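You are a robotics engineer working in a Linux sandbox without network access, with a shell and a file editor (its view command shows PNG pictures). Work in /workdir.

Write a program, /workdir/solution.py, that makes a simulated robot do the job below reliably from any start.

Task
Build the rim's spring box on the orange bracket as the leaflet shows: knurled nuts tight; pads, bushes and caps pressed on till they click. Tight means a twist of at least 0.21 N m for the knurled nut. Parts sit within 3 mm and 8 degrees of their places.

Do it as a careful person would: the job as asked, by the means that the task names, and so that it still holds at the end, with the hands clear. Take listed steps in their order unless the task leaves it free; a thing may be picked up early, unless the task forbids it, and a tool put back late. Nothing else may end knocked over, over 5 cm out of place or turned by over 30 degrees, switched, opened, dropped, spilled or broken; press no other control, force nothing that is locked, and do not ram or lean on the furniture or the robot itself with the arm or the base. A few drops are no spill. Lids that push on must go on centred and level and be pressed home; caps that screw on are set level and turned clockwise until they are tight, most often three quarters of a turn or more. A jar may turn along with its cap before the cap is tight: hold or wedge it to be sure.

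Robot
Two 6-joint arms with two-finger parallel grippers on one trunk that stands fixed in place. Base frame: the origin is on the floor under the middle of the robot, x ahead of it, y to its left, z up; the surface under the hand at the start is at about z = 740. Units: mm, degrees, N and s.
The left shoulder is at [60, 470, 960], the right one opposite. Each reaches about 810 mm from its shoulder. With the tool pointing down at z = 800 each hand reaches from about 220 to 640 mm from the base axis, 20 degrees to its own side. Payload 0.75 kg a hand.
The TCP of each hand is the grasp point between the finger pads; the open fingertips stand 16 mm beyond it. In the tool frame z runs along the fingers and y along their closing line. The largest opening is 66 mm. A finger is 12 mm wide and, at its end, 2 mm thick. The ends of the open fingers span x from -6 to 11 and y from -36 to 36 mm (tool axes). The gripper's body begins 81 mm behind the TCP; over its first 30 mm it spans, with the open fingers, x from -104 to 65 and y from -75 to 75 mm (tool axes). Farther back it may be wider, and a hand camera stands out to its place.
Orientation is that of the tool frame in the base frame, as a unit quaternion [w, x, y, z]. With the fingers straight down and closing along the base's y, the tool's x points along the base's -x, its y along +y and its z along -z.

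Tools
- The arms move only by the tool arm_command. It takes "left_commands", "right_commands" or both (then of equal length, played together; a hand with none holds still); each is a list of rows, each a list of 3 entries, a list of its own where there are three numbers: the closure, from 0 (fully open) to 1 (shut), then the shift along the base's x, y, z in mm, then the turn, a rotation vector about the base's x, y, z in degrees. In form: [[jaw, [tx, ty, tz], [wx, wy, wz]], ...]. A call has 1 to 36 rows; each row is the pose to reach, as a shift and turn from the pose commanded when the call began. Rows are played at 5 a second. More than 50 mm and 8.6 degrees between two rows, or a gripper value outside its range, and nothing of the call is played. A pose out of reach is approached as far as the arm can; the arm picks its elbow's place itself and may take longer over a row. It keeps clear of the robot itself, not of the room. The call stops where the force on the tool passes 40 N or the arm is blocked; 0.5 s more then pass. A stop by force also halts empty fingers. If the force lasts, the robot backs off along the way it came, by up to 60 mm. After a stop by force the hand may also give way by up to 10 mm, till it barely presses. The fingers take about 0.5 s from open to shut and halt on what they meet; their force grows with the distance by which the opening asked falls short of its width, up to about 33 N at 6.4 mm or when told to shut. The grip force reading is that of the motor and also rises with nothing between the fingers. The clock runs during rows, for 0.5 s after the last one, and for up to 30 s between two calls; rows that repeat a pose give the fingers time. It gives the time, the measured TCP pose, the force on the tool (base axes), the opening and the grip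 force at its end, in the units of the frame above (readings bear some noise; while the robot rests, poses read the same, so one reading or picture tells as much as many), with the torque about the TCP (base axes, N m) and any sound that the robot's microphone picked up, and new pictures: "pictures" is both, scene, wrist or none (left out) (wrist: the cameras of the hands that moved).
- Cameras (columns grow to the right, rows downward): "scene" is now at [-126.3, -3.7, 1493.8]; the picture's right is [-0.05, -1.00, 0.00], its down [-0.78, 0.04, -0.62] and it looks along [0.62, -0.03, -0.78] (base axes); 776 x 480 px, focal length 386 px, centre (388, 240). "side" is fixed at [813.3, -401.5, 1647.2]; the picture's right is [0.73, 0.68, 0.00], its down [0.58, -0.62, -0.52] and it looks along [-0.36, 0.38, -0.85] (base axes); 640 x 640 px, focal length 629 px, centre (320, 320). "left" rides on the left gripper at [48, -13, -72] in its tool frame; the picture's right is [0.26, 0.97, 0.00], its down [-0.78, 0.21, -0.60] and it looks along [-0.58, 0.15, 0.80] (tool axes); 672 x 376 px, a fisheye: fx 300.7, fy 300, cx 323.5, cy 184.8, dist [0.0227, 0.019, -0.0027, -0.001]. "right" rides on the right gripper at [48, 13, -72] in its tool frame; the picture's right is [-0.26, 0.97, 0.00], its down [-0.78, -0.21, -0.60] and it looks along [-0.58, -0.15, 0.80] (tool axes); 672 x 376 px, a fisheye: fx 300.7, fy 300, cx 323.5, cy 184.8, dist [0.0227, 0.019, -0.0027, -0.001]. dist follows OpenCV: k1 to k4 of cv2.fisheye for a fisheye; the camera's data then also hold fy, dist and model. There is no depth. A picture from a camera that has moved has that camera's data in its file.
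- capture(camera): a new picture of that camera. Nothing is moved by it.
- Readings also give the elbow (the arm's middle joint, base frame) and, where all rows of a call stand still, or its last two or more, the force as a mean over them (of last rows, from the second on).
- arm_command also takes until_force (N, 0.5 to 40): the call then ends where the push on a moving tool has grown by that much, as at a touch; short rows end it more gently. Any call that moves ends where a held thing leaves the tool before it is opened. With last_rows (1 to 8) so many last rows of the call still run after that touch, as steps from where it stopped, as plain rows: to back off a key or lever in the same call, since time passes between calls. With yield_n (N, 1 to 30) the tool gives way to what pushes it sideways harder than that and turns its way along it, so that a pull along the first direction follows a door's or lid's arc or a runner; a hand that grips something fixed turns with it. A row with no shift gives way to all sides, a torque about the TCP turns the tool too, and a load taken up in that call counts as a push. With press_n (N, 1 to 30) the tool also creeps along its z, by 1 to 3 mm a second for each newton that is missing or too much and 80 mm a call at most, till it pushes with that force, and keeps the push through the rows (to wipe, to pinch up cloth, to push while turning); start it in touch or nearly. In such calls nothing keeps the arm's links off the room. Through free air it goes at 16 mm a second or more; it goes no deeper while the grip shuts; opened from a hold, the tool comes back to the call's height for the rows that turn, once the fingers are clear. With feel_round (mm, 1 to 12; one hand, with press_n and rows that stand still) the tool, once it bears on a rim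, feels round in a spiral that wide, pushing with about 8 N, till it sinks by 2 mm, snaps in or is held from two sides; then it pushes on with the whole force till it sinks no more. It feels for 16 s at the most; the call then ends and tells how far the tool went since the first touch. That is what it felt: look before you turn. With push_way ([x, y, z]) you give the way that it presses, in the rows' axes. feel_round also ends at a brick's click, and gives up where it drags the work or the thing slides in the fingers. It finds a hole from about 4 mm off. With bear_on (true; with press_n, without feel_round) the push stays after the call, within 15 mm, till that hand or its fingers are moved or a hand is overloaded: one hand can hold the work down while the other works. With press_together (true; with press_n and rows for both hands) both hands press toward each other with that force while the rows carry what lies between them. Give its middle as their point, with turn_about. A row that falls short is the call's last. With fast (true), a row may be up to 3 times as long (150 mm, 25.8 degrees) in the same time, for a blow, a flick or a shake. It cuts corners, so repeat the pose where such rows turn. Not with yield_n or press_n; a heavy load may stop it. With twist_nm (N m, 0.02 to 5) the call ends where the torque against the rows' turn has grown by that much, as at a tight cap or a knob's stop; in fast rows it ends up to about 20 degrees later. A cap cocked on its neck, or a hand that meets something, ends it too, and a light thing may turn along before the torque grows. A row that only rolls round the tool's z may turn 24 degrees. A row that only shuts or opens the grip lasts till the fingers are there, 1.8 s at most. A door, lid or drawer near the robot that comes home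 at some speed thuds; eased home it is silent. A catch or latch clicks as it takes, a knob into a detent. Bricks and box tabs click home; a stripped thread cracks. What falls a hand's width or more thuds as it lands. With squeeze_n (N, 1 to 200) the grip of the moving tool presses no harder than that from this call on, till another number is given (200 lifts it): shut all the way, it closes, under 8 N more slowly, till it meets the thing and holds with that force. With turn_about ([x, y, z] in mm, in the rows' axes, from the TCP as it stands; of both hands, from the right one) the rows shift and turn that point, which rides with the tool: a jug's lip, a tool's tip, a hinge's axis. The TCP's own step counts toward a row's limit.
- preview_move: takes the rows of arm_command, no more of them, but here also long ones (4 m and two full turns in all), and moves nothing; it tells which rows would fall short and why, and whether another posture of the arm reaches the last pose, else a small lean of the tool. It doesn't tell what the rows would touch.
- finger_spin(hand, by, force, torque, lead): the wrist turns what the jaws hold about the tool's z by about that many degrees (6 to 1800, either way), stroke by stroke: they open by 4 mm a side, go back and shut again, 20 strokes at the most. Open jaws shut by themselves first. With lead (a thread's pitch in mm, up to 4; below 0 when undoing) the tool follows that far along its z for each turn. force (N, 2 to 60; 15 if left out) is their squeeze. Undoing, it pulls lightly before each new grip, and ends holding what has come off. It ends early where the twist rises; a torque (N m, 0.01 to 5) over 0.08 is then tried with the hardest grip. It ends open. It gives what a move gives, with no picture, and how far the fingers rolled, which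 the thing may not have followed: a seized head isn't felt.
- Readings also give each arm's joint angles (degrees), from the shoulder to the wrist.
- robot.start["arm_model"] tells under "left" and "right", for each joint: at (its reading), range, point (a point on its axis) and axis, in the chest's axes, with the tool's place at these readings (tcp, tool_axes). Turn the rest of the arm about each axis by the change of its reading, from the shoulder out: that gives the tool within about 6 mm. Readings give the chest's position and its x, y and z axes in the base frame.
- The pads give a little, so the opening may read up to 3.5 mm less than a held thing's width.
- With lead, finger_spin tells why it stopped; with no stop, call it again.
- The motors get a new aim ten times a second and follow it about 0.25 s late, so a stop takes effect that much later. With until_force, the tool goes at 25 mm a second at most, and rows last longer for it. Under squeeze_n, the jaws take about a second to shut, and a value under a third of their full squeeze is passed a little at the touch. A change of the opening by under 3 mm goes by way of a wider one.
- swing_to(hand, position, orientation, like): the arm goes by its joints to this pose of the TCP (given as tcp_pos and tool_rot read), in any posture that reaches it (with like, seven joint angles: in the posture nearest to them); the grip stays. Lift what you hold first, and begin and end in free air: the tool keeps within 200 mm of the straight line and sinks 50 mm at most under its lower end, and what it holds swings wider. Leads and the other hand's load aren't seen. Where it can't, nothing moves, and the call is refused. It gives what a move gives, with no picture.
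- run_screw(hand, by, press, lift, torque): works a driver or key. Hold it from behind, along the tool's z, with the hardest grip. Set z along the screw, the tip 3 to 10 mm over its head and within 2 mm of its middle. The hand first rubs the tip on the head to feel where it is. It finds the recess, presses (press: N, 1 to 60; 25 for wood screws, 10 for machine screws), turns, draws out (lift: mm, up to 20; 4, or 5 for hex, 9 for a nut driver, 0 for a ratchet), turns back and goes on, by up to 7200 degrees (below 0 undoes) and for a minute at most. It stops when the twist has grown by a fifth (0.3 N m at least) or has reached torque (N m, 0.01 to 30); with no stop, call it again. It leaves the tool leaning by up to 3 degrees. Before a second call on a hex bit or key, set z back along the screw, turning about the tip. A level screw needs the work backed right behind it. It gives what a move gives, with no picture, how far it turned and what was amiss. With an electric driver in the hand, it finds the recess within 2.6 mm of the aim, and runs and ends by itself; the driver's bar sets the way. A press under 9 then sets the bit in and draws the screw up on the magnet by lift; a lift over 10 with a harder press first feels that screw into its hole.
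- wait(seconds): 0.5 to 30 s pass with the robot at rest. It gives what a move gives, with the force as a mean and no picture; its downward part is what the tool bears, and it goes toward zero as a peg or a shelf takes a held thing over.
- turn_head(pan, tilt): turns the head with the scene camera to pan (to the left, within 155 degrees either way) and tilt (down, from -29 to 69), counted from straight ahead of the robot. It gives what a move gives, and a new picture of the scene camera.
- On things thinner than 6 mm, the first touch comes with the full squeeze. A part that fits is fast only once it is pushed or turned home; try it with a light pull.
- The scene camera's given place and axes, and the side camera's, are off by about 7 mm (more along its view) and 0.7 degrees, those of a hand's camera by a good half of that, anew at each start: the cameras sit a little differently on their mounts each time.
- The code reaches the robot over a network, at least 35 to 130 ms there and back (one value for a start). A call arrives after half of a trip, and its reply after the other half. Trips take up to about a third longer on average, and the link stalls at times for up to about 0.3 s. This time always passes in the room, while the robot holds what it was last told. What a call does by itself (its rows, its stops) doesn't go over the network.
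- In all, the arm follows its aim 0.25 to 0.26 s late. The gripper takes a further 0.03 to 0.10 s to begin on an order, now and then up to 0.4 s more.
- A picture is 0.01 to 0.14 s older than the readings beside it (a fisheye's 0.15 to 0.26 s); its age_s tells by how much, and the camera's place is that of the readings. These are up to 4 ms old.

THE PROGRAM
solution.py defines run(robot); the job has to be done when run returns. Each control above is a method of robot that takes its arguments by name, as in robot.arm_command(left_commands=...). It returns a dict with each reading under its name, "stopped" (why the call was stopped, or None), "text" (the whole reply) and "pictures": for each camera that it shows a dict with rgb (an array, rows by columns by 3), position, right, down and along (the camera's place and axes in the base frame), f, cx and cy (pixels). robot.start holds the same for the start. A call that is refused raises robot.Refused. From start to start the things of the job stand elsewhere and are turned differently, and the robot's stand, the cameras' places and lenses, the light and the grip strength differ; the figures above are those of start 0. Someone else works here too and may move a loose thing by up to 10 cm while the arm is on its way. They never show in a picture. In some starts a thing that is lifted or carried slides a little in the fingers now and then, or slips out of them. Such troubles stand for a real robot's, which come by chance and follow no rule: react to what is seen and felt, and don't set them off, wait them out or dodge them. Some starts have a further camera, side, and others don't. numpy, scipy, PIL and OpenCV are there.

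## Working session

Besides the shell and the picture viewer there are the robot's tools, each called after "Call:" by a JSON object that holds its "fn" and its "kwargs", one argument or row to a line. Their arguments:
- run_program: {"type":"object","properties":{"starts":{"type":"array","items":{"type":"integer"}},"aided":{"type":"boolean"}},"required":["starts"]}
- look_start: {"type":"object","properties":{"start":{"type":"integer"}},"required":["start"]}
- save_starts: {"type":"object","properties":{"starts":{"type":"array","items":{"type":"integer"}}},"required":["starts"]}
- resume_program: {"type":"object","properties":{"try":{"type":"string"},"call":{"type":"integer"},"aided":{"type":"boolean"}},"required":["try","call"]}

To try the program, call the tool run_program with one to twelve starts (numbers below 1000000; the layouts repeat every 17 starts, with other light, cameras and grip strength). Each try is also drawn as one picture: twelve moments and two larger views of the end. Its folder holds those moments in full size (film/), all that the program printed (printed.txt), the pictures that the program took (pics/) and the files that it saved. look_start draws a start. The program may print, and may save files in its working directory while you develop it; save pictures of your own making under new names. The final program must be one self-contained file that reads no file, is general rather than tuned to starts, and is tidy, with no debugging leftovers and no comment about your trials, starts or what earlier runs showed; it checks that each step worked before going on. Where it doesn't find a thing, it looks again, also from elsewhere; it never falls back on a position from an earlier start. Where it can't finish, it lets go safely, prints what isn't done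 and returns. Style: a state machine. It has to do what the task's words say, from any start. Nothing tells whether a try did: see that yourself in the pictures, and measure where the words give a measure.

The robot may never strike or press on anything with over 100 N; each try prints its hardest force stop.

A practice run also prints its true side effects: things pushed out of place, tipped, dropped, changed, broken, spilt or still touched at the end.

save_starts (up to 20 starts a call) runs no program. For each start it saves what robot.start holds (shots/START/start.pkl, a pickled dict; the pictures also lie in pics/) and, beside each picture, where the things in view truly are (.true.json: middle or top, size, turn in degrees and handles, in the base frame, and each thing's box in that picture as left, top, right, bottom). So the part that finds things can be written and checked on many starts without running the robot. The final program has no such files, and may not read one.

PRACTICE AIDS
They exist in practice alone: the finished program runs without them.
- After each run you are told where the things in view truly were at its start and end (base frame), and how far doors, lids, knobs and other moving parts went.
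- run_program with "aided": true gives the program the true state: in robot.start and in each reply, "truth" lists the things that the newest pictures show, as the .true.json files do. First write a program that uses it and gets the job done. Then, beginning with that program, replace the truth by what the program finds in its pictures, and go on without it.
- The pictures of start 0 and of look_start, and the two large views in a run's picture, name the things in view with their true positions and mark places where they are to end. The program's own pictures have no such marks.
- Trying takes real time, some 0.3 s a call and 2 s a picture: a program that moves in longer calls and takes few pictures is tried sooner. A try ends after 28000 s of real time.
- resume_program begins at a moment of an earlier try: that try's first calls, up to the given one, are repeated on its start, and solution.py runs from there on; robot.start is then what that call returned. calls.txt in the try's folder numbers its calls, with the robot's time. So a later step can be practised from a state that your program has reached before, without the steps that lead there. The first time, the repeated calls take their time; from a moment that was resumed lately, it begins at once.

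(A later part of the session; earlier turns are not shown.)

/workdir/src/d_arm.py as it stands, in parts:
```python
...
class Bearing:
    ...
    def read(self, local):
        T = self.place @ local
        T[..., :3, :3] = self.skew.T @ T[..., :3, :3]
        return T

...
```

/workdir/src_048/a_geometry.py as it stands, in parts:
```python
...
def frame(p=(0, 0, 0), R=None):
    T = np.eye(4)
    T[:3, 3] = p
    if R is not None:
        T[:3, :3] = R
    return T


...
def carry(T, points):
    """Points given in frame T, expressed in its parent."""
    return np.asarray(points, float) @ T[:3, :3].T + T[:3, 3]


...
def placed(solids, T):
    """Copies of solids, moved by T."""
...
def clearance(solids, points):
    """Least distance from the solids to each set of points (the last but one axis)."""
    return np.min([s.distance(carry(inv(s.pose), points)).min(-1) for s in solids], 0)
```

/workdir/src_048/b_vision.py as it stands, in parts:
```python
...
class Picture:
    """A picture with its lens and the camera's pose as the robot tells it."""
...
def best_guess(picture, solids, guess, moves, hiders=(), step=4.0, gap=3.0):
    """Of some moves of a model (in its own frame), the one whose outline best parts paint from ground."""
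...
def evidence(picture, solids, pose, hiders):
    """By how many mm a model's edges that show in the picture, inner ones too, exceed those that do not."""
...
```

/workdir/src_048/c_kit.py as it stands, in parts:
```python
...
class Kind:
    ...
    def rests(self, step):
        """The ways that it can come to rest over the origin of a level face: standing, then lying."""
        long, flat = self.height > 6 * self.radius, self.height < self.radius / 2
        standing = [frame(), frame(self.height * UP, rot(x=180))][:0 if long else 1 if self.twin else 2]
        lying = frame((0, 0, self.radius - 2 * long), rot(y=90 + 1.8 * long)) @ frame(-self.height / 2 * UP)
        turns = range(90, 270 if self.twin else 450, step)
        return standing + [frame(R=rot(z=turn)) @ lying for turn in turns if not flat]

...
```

View /workdir/m.png

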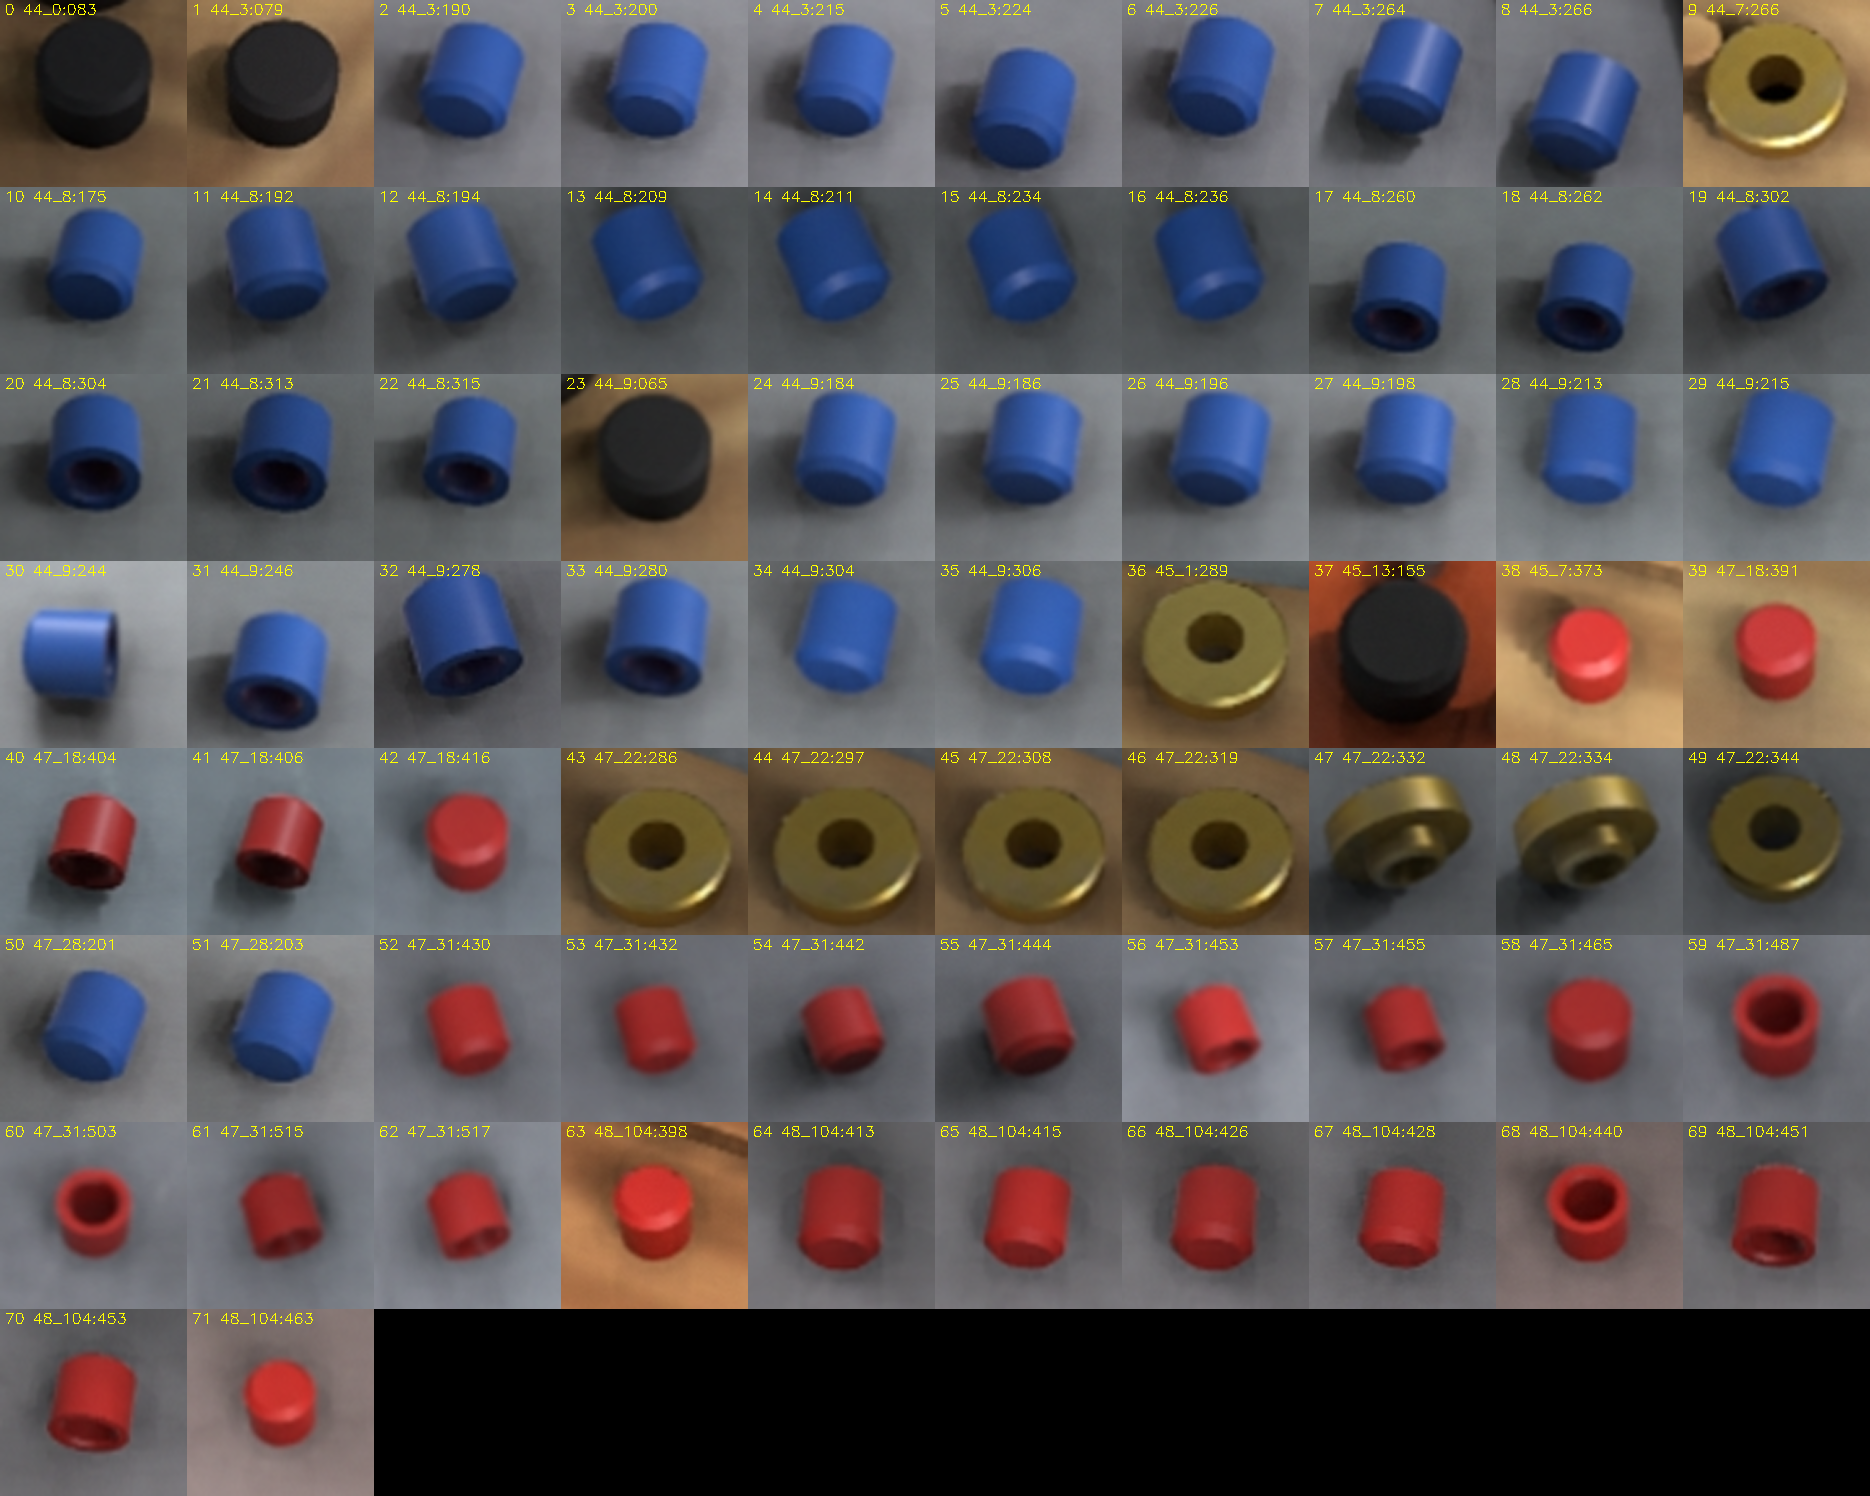

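```bash
cd /workdir; cat > dev/t_ident.py <<'EOF'
import sys,glob,pickle,re; sys.path.insert(0,'/workdir/src')
from e_world import *
import e_world
e_world.log=lambda *a:None; e_world.keep=lambda *a,**k:None
ids=open('/tmp/ids').read().split()
open('/workdir/dev/ident_ids.txt','w').write('\n'.join(ids))
lab={}
for k in [0,1,9,23,36,37,38,39,42,43,44,45,46,49,58,63,71]: lab[k]='U'
for k in [59,60,68]: lab[k]='D'
for k in [*range(2,9),*range(10,17),*range(24,30),34,35,50,51,52,53,54,55,64,65,66,67]: lab[k]='C'
for k in [*range(17,23),30,31,32,33,40,41,56,57,61,62,69,70,47,48]: lab[k]='O'
def load(k):
    run,n=ids[k].split(':'); d=pickle.load(open(glob.glob(f'/workdir/runs/{run}/v{int(n):03d}_*.pkl')[0],'rb')); pic=Picture(d['data'],d['gains'])
    kind=KINDS[d['name']]; solids,pose,scene=d['items'][0]
    view=d['views']['table']; mid=carry(inv(view)@pose,kind.height/2*UP)
    z=mid[2]-(kind.height/2 if abs((inv(view)@pose)[2,2])>.5 else kind.radius)
    return pic,kind,view@frame((mid[0],mid[1],z)),scene
def cls(foot,pose):
    a=(inv(foot)@pose)[:3,2]
    if abs(a[2])>.5: return 'U' if a[2]>0 else 'D'
    return 'C' if pose[:3,2]@pose[:3,3]<0 else 'O'
def hyps(picture,kind,foot,scene):
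    sight_line = np.linspace(0, 1, 30)[:, None] * foot[:3, 3]
    hiders = [solid for solid in scene if clearance([solid], sight_line) < 25 + kind.height / 2]
    along = max(kind.height / 2 - kind.radius, 0) + 7.5
    tries=[]
    for rest in kind.rests(15):
        lying = abs(rest[2, 2]) < 0.5
        level = frame(R=rot(z=np.degrees(np.arctan2(rest[1, 2], rest[0, 2])) * lying))
        solids = placed(kind.solids, inv(level) @ rest)
        moves = [frame((x, y, 0)) for x in np.linspace(-along, along, 7) for y in np.linspace(-7.5, 7.5, 7)]
        pose, score = best_guess(picture, solids, foot @ level, moves, hiders, step=2.5, gap=2.0)
        tries.append((score + (not lying), solids, pose, inv(level) @ rest))
    out=[]
    for _, solids, pose, rest in sorted(tries, key=lambda one: -one[0])[:10]:
        fit = Fit(picture, solids, pose, (4, 4, 1.5, 0.3, 0.3, 8), hiders, reaches=(5, 4, 3, 3), step=1.0)
        proof = evidence(picture, solids, fit.pose, hiders) / (2 * np.pi * kind.radius + 2 * kind.height)
        out.append(dict(c=cls(foot,fit.pose@rest),share=fit.share,cover=fit.cover,count=fit.count,proof=proof,pose=fit.pose@rest))
    return out,hiders
if __name__=='__main__':
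    R={}
    for k in range(len(ids)):
        pic,kind,foot,scene=load(k); out,hiders=hyps(pic,kind,foot,scene); R[k]=(out,hiders)
        best={}
        for o in out:
            o['s']=o['share']*min(o['cover']+.4,1)*min(o['count']/30,1)+.3*o['proof']
            if o['c'] not in best or o['s']>best[o['c']]['s']: best[o['c']]=o
        top=max(best,key=lambda c:best[c]['s'])
        print(k,lab[k],top,'  ' if top==lab[k] else 'XX',' '.join('%s %.2f(s%.2f p%.2f)'%(c,best[c]['s'],best[c]['share'],best[c]['proof']) for c in 'UDCO' if c in best))
    pickle.dump(R,open('/tmp/hyps.pkl','wb'))
EOF
time python3 dev/t_ident.py
```

```text
0 U U    U 1.11(s0.92 p0.63) D 1.11(s0.99 p0.40) C 0.96(s0.85 p0.37) O 0.86(s0.73 p0.43)
1 U U    U 1.20(s0.97 p0.74) D 1.14(s1.00 p0.47) C 0.90(s0.79 p0.37) O 0.89(s0.72 p0.58)
2 C C    U 1.03(s0.89 p0.47) D 1.00(s0.92 p0.28) C 1.20(s1.00 p0.66) O 1.11(s0.95 p0.51)
3 C C    U 1.01(s0.87 p0.46) D 1.01(s0.92 p0.29) C 1.20(s1.00 p0.65) O 1.14(s0.99 p0.49)
4 C C    U 1.00(s0.85 p0.50) D 0.99(s0.90 p0.30) C 1.08(s0.89 p0.63) O 0.98(s0.83 p0.49)
5 C C    U 1.00(s0.87 p0.44) D 0.97(s0.90 p0.26) C 1.19(s1.00 p0.64) O 1.15(s1.00 p0.48)
6 C C    U 0.96(s0.83 p0.45) D 0.96(s0.87 p0.29) C 1.20(s1.00 p0.65) O 1.16(s1.00 p0.53)
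7 C C    U 0.86(s0.67 p0.63) D 0.85(s0.72 p0.43) C 1.18(s0.97 p0.70) O 1.10(s0.90 p0.65)
8 C C    U 0.86(s0.67 p0.61) D 0.82(s0.70 p0.40) C 1.20(s0.99 p0.69) O 1.08(s0.89 p0.64)
9 U U    U 0.74(s0.67 p0.73) D 0.73(s0.78 p0.27) C 0.49(s0.58 p-0.06) O 0.49(s0.56 p-0.03)
10 C C    U 0.94(s0.81 p0.43) D 0.99(s0.87 p0.40) C 1.17(s0.95 p0.76) O 0.91(s0.77 p0.48)
11 C C    U 0.85(s0.72 p0.43) D 0.81(s0.73 p0.27) C 1.20(s1.00 p0.66) O 1.17(s1.00 p0.57)
12 C C    U 0.77(s0.66 p0.38) D 0.79(s0.71 p0.25) C 1.20(s1.00 p0.65) O 1.15(s0.98 p0.57)
13 C C    U 0.78(s0.64 p0.44) D 0.82(s0.73 p0.30) C 1.19(s0.98 p0.70) O 1.14(s0.95 p0.65)
14 C C    U 0.75(s0.63 p0.42) D 0.78(s0.70 p0.27) C 1.18(s0.99 p0.65) O 1.13(s0.95 p0.60)
15 C C    U 0.93(s0.86 p0.25) D 0.89(s0.81 p0.26) C 1.18(s0.99 p0.65) O 1.15(s0.99 p0.54)
16 C C    U 0.78(s0.65 p0.43) D 0.81(s0.72 p0.29) C 1.19(s0.98 p0.69) O 1.14(s0.96 p0.61)
17 O C XX U 1.04(s0.87 p0.56) D 1.07(s0.92 p0.50) C 1.23(s0.99 p0.81) O 1.19(s0.97 p0.72)
18 O C XX U 1.02(s0.84 p0.58) D 1.04(s0.88 p0.50) C 1.19(s0.96 p0.79) O 1.17(s0.96 p0.70)
19 O O    U 0.87(s0.72 p0.50) D 0.78(s0.69 p0.32) C 1.15(s0.96 p0.63) O 1.23(s0.99 p0.81)
20 O C XX U 0.96(s0.79 p0.54) D 0.91(s0.76 p0.53) C 1.21(s0.96 p0.84) O 1.21(s0.99 p0.73)
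21 O C XX U 0.99(s0.83 p0.54) D 0.92(s0.81 p0.34) C 1.20(s0.97 p0.78) O 1.19(s0.99 p0.69)
22 O D XX U 1.05(s0.81 p0.79) D 1.11(s0.97 p0.49) C 1.06(s0.82 p0.80) O 1.04(s0.83 p0.69)
23 U U    U 1.14(s0.96 p0.60) D 1.10(s1.00 p0.34) C 0.76(s0.67 p0.31) O 0.89(s0.74 p0.52)
24 C C    U 0.90(s0.78 p0.37) D 0.95(s0.85 p0.33) C 1.21(s1.00 p0.69) O 1.16(s1.00 p0.53)
25 C C    U 0.95(s0.83 p0.40) D 1.02(s0.92 p0.35) C 1.19(s1.00 p0.64) O 1.16(s1.00 p0.53)
26 C C    U 0.86(s0.74 p0.42) D 0.95(s0.84 p0.38) C 1.21(s1.00 p0.71) O 1.17(s1.00 p0.58)
27 C C    U 0.94(s0.82 p0.42) D 1.05(s0.93 p0.39) C 1.18(s0.99 p0.64) O 1.16(s0.99 p0.56)
28 C O XX U 0.87(s0.77 p0.34) D 0.94(s0.87 p0.24) C 1.15(s0.98 p0.58) O 1.16(s1.00 p0.53)
29 C C    U 0.77(s0.69 p0.27) D 0.83(s0.76 p0.24) C 1.14(s0.97 p0.57) O 1.08(s0.92 p0.52)
30 O O    U 0.72(s0.56 p0.52) D 0.80(s0.66 p0.45) C 0.95(s0.74 p0.69) O 1.23(s0.97 p0.87)
31 O C XX U 1.02(s0.86 p0.53) D 1.00(s0.86 p0.44) C 1.18(s0.98 p0.68) O 1.17(s0.97 p0.67)
32 O O    U 0.83(s0.70 p0.41) D 0.81(s0.72 p0.31) C 1.13(s0.94 p0.63) O 1.24(s1.00 p0.79)
33 O O    U 0.96(s0.81 p0.48) D 0.91(s0.78 p0.44) C 1.17(s0.96 p0.70) O 1.21(s1.00 p0.69)
34 C C    U 0.73(s0.61 p0.37) D 0.86(s0.77 p0.29) C 1.16(s0.98 p0.60) O 1.06(s0.89 p0.57)
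35 C C    U 0.77(s0.66 p0.37) D 0.88(s0.80 p0.27) C 1.15(s0.97 p0.59) O 1.05(s0.89 p0.54)
36 U U    U 0.71(s0.67 p0.61) D 0.68(s0.75 p0.11) C 0.54(s0.61 p-0.03) O 0.48(s0.58 p-0.11)
37 U D XX U 0.80(s0.65 p0.53) D 0.98(s0.91 p0.26) C 0.68(s0.60 p0.27) O 0.77(s0.67 p0.33)
38 U U    U 1.13(s0.89 p0.81) D 1.06(s0.88 p0.60) O 0.92(s0.68 p0.78)
39 U D XX U 1.01(s0.85 p0.53) D 1.07(s0.91 p0.54) C 0.94(s0.77 p0.55) O 0.97(s0.76 p0.70)
40 O O    U 1.12(s0.84 p0.95) D 1.08(s0.86 p0.75) C 1.20(s0.94 p0.86) O 1.32(s1.00 p1.07)
41 O O    U 1.06(s0.79 p0.91) D 0.99(s0.78 p0.71) C 1.18(s0.93 p0.85) O 1.33(s1.00 p1.10)
42 U U    U 1.18(s0.94 p0.80) D 1.17(s0.99 p0.61) C 1.01(s0.81 p0.68) O 1.03(s0.81 p0.74)
43 U U    U 0.78(s0.62 p0.63) D 0.74(s0.74 p0.00) C 0.67(s0.66 p0.04) O 0.77(s0.76 p0.03)
44 U D XX U 0.71(s0.57 p0.58) D 0.84(s0.85 p-0.02) C 0.68(s0.69 p-0.03) O 0.68(s0.68 p-0.00)
45 U D XX U 0.74(s0.62 p0.54) D 0.79(s0.78 p0.02) C 0.62(s0.62 p-0.01) O 0.62(s0.62 p0.03)
46 U U    U 0.77(s0.64 p0.61) D 0.68(s0.72 p-0.12) C 0.59(s0.61 p-0.07) O 0.66(s0.68 p-0.05)
47 O O    U 0.24(s0.40 p-0.01) D 0.21(s0.35 p0.03) C 0.53(s0.51 p0.59) O 0.73(s0.75 p0.78)
48 O O    U 0.26(s0.45 p-0.04) D 0.34(s0.50 p0.07) C 0.55(s0.50 p0.59) O 0.86(s0.85 p0.81)
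49 U D XX U 0.82(s0.61 p0.69) D 0.88(s0.78 p0.33) C 0.64(s0.60 p0.14) O 0.77(s0.73 p0.11)
50 C C    U 0.90(s0.80 p0.36) D 0.88(s0.80 p0.25) C 1.18(s1.00 p0.59) O 1.15(s0.99 p0.52)
51 C C    U 0.91(s0.81 p0.34) D 0.91(s0.84 p0.26) C 1.18(s1.00 p0.60) O 1.16(s1.00 p0.53)
52 C O XX U 0.96(s0.77 p0.64) D 0.94(s0.79 p0.50) C 1.20(s1.00 p0.66) O 1.23(s1.00 p0.76)
53 C O XX U 0.94(s0.74 p0.64) D 0.95(s0.80 p0.51) C 1.20(s1.00 p0.68) O 1.24(s1.00 p0.79)
54 C O XX U 0.97(s0.78 p0.63) D 0.97(s0.83 p0.48) C 1.20(s1.00 p0.67) O 1.22(s1.00 p0.72)
55 C C    U 0.90(s0.73 p0.56) D 0.94(s0.82 p0.41) C 1.20(s1.00 p0.67) O 1.17(s0.98 p0.63)
56 O O    U 0.99(s0.79 p0.65) D 0.85(s0.70 p0.50) C 1.12(s0.93 p0.63) O 1.26(s1.00 p0.86)
57 O O    U 1.00(s0.80 p0.67) D 0.93(s0.78 p0.52) C 1.14(s0.95 p0.64) O 1.25(s1.00 p0.85)
58 U D XX U 1.13(s0.95 p0.60) D 1.18(s1.00 p0.60) C 1.05(s0.86 p0.65) O 1.04(s0.83 p0.70)
59 D D    U 1.21(s0.90 p1.04) D 1.23(s0.97 p0.87) C 1.11(s0.90 p0.69) O 1.07(s0.85 p0.71)
60 D D    U 1.20(s0.88 p1.07) D 1.23(s0.96 p0.89) C 1.08(s0.86 p0.73) O 1.10(s0.86 p0.82)
61 O O    U 0.96(s0.79 p0.58) D 1.00(s0.86 p0.49) C 1.15(s0.95 p0.67) O 1.28(s1.00 p0.92)
62 O O    U 0.95(s0.78 p0.56) D 0.93(s0.79 p0.46) C 1.15(s0.95 p0.65) O 1.28(s1.00 p0.92)
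63 U D XX U 1.07(s0.86 p0.71) D 1.11(s0.95 p0.54) C 0.89(s0.71 p0.58) O 0.99(s0.78 p0.67)
64 C O XX U 1.09(s0.92 p0.57) D 1.12(s0.99 p0.43) C 1.18(s0.98 p0.69) O 1.19(s1.00 p0.63)
65 C O XX U 1.02(s0.82 p0.66) D 1.07(s0.91 p0.54) C 1.20(s0.96 p0.78) O 1.24(s1.00 p0.79)
66 C O XX U 1.10(s0.92 p0.59) D 1.05(s0.92 p0.42) C 1.19(s0.99 p0.69) O 1.20(s1.00 p0.66)
67 C C    U 0.99(s0.79 p0.67) D 1.04(s0.88 p0.53) C 1.24(s0.99 p0.83) O 1.24(s0.99 p0.83)
68 D D    U 1.21(s0.89 p1.05) D 1.23(s0.97 p0.87) C 1.12(s0.92 p0.69) O 1.10(s0.86 p0.78)
69 O O    U 1.07(s0.86 p0.72) D 1.11(s0.95 p0.53) C 1.18(s0.96 p0.73) O 1.29(s1.00 p0.97)
70 O O    U 1.06(s0.82 p0.81) D 1.05(s0.87 p0.60) C 1.17(s0.96 p0.69) O 1.31(s1.00 p1.04)
71 U U    U 1.21(s0.97 p0.82) D 1.20(s1.00 p0.67) C 1.05(s0.82 p0.76) O 1.10(s0.83 p0.89)
real	0m58.162s
user	0m58.133s
sys	0m0.204s
```

```bash
cd /workdir; ls; wc -l src/*.py; cat solution.py; cat dev/ed.py; cat build.py
```

```text
L
S
build.py
dev
final.py
lay.py
m.png
m1.png
m2.png
mont.py
pics
runs
shots
solution.py
src
src_043
src_044
src_045
src_047
src_048
start0
   245 src/a_geometry.py
   215 src/b_vision.py
   200 src/c_kit.py
   379 src/d_arm.py
   222 src/e_world.py
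   180 src/f_plans.py
   469 src/g_job.py
   353 src/h_steps.py
   253 src/i_machine.py
  2516 total
import sys; sys.path.insert(0,'/workdir/src')
from i_machine import *
def sub(f,a,b,n=1):
    p='/workdir/src/'+f; t=open(p).read()
    assert t.count(a)>=1,(f,a)
    assert n==0 or t.count(a)==n,(f,a,t.count(a))
    open(p,'w').write(t.replace(a,b))
def block(f,start,end,new):
    p='/workdir/src/'+f; t=open(p).read()
    i=t.index(start); j=t.index(end,i+1) if end else len(t)
    open(p,'w').write(t[:i]+new+t[j:])
"""Concatenate src/*.py without the #dev lines -> final.py"""
import glob,re,sys
out=[]
for f in sorted(glob.glob('/workdir/src/[a-z]_*.py')):
    out.append(''.join(l for l in open(f) if not l.rstrip().endswith('#dev')).strip('\n'))
text=open('/workdir/src/head.txt').read()+'\n\n\n'.join(out)+'\n'
text=re.sub(r'\n{4,}','\n\n\n',text)
open(sys.argv[1] if len(sys.argv)>1 else '/workdir/final.py','w').write(text); print(text.count('\n'),'lines')
```

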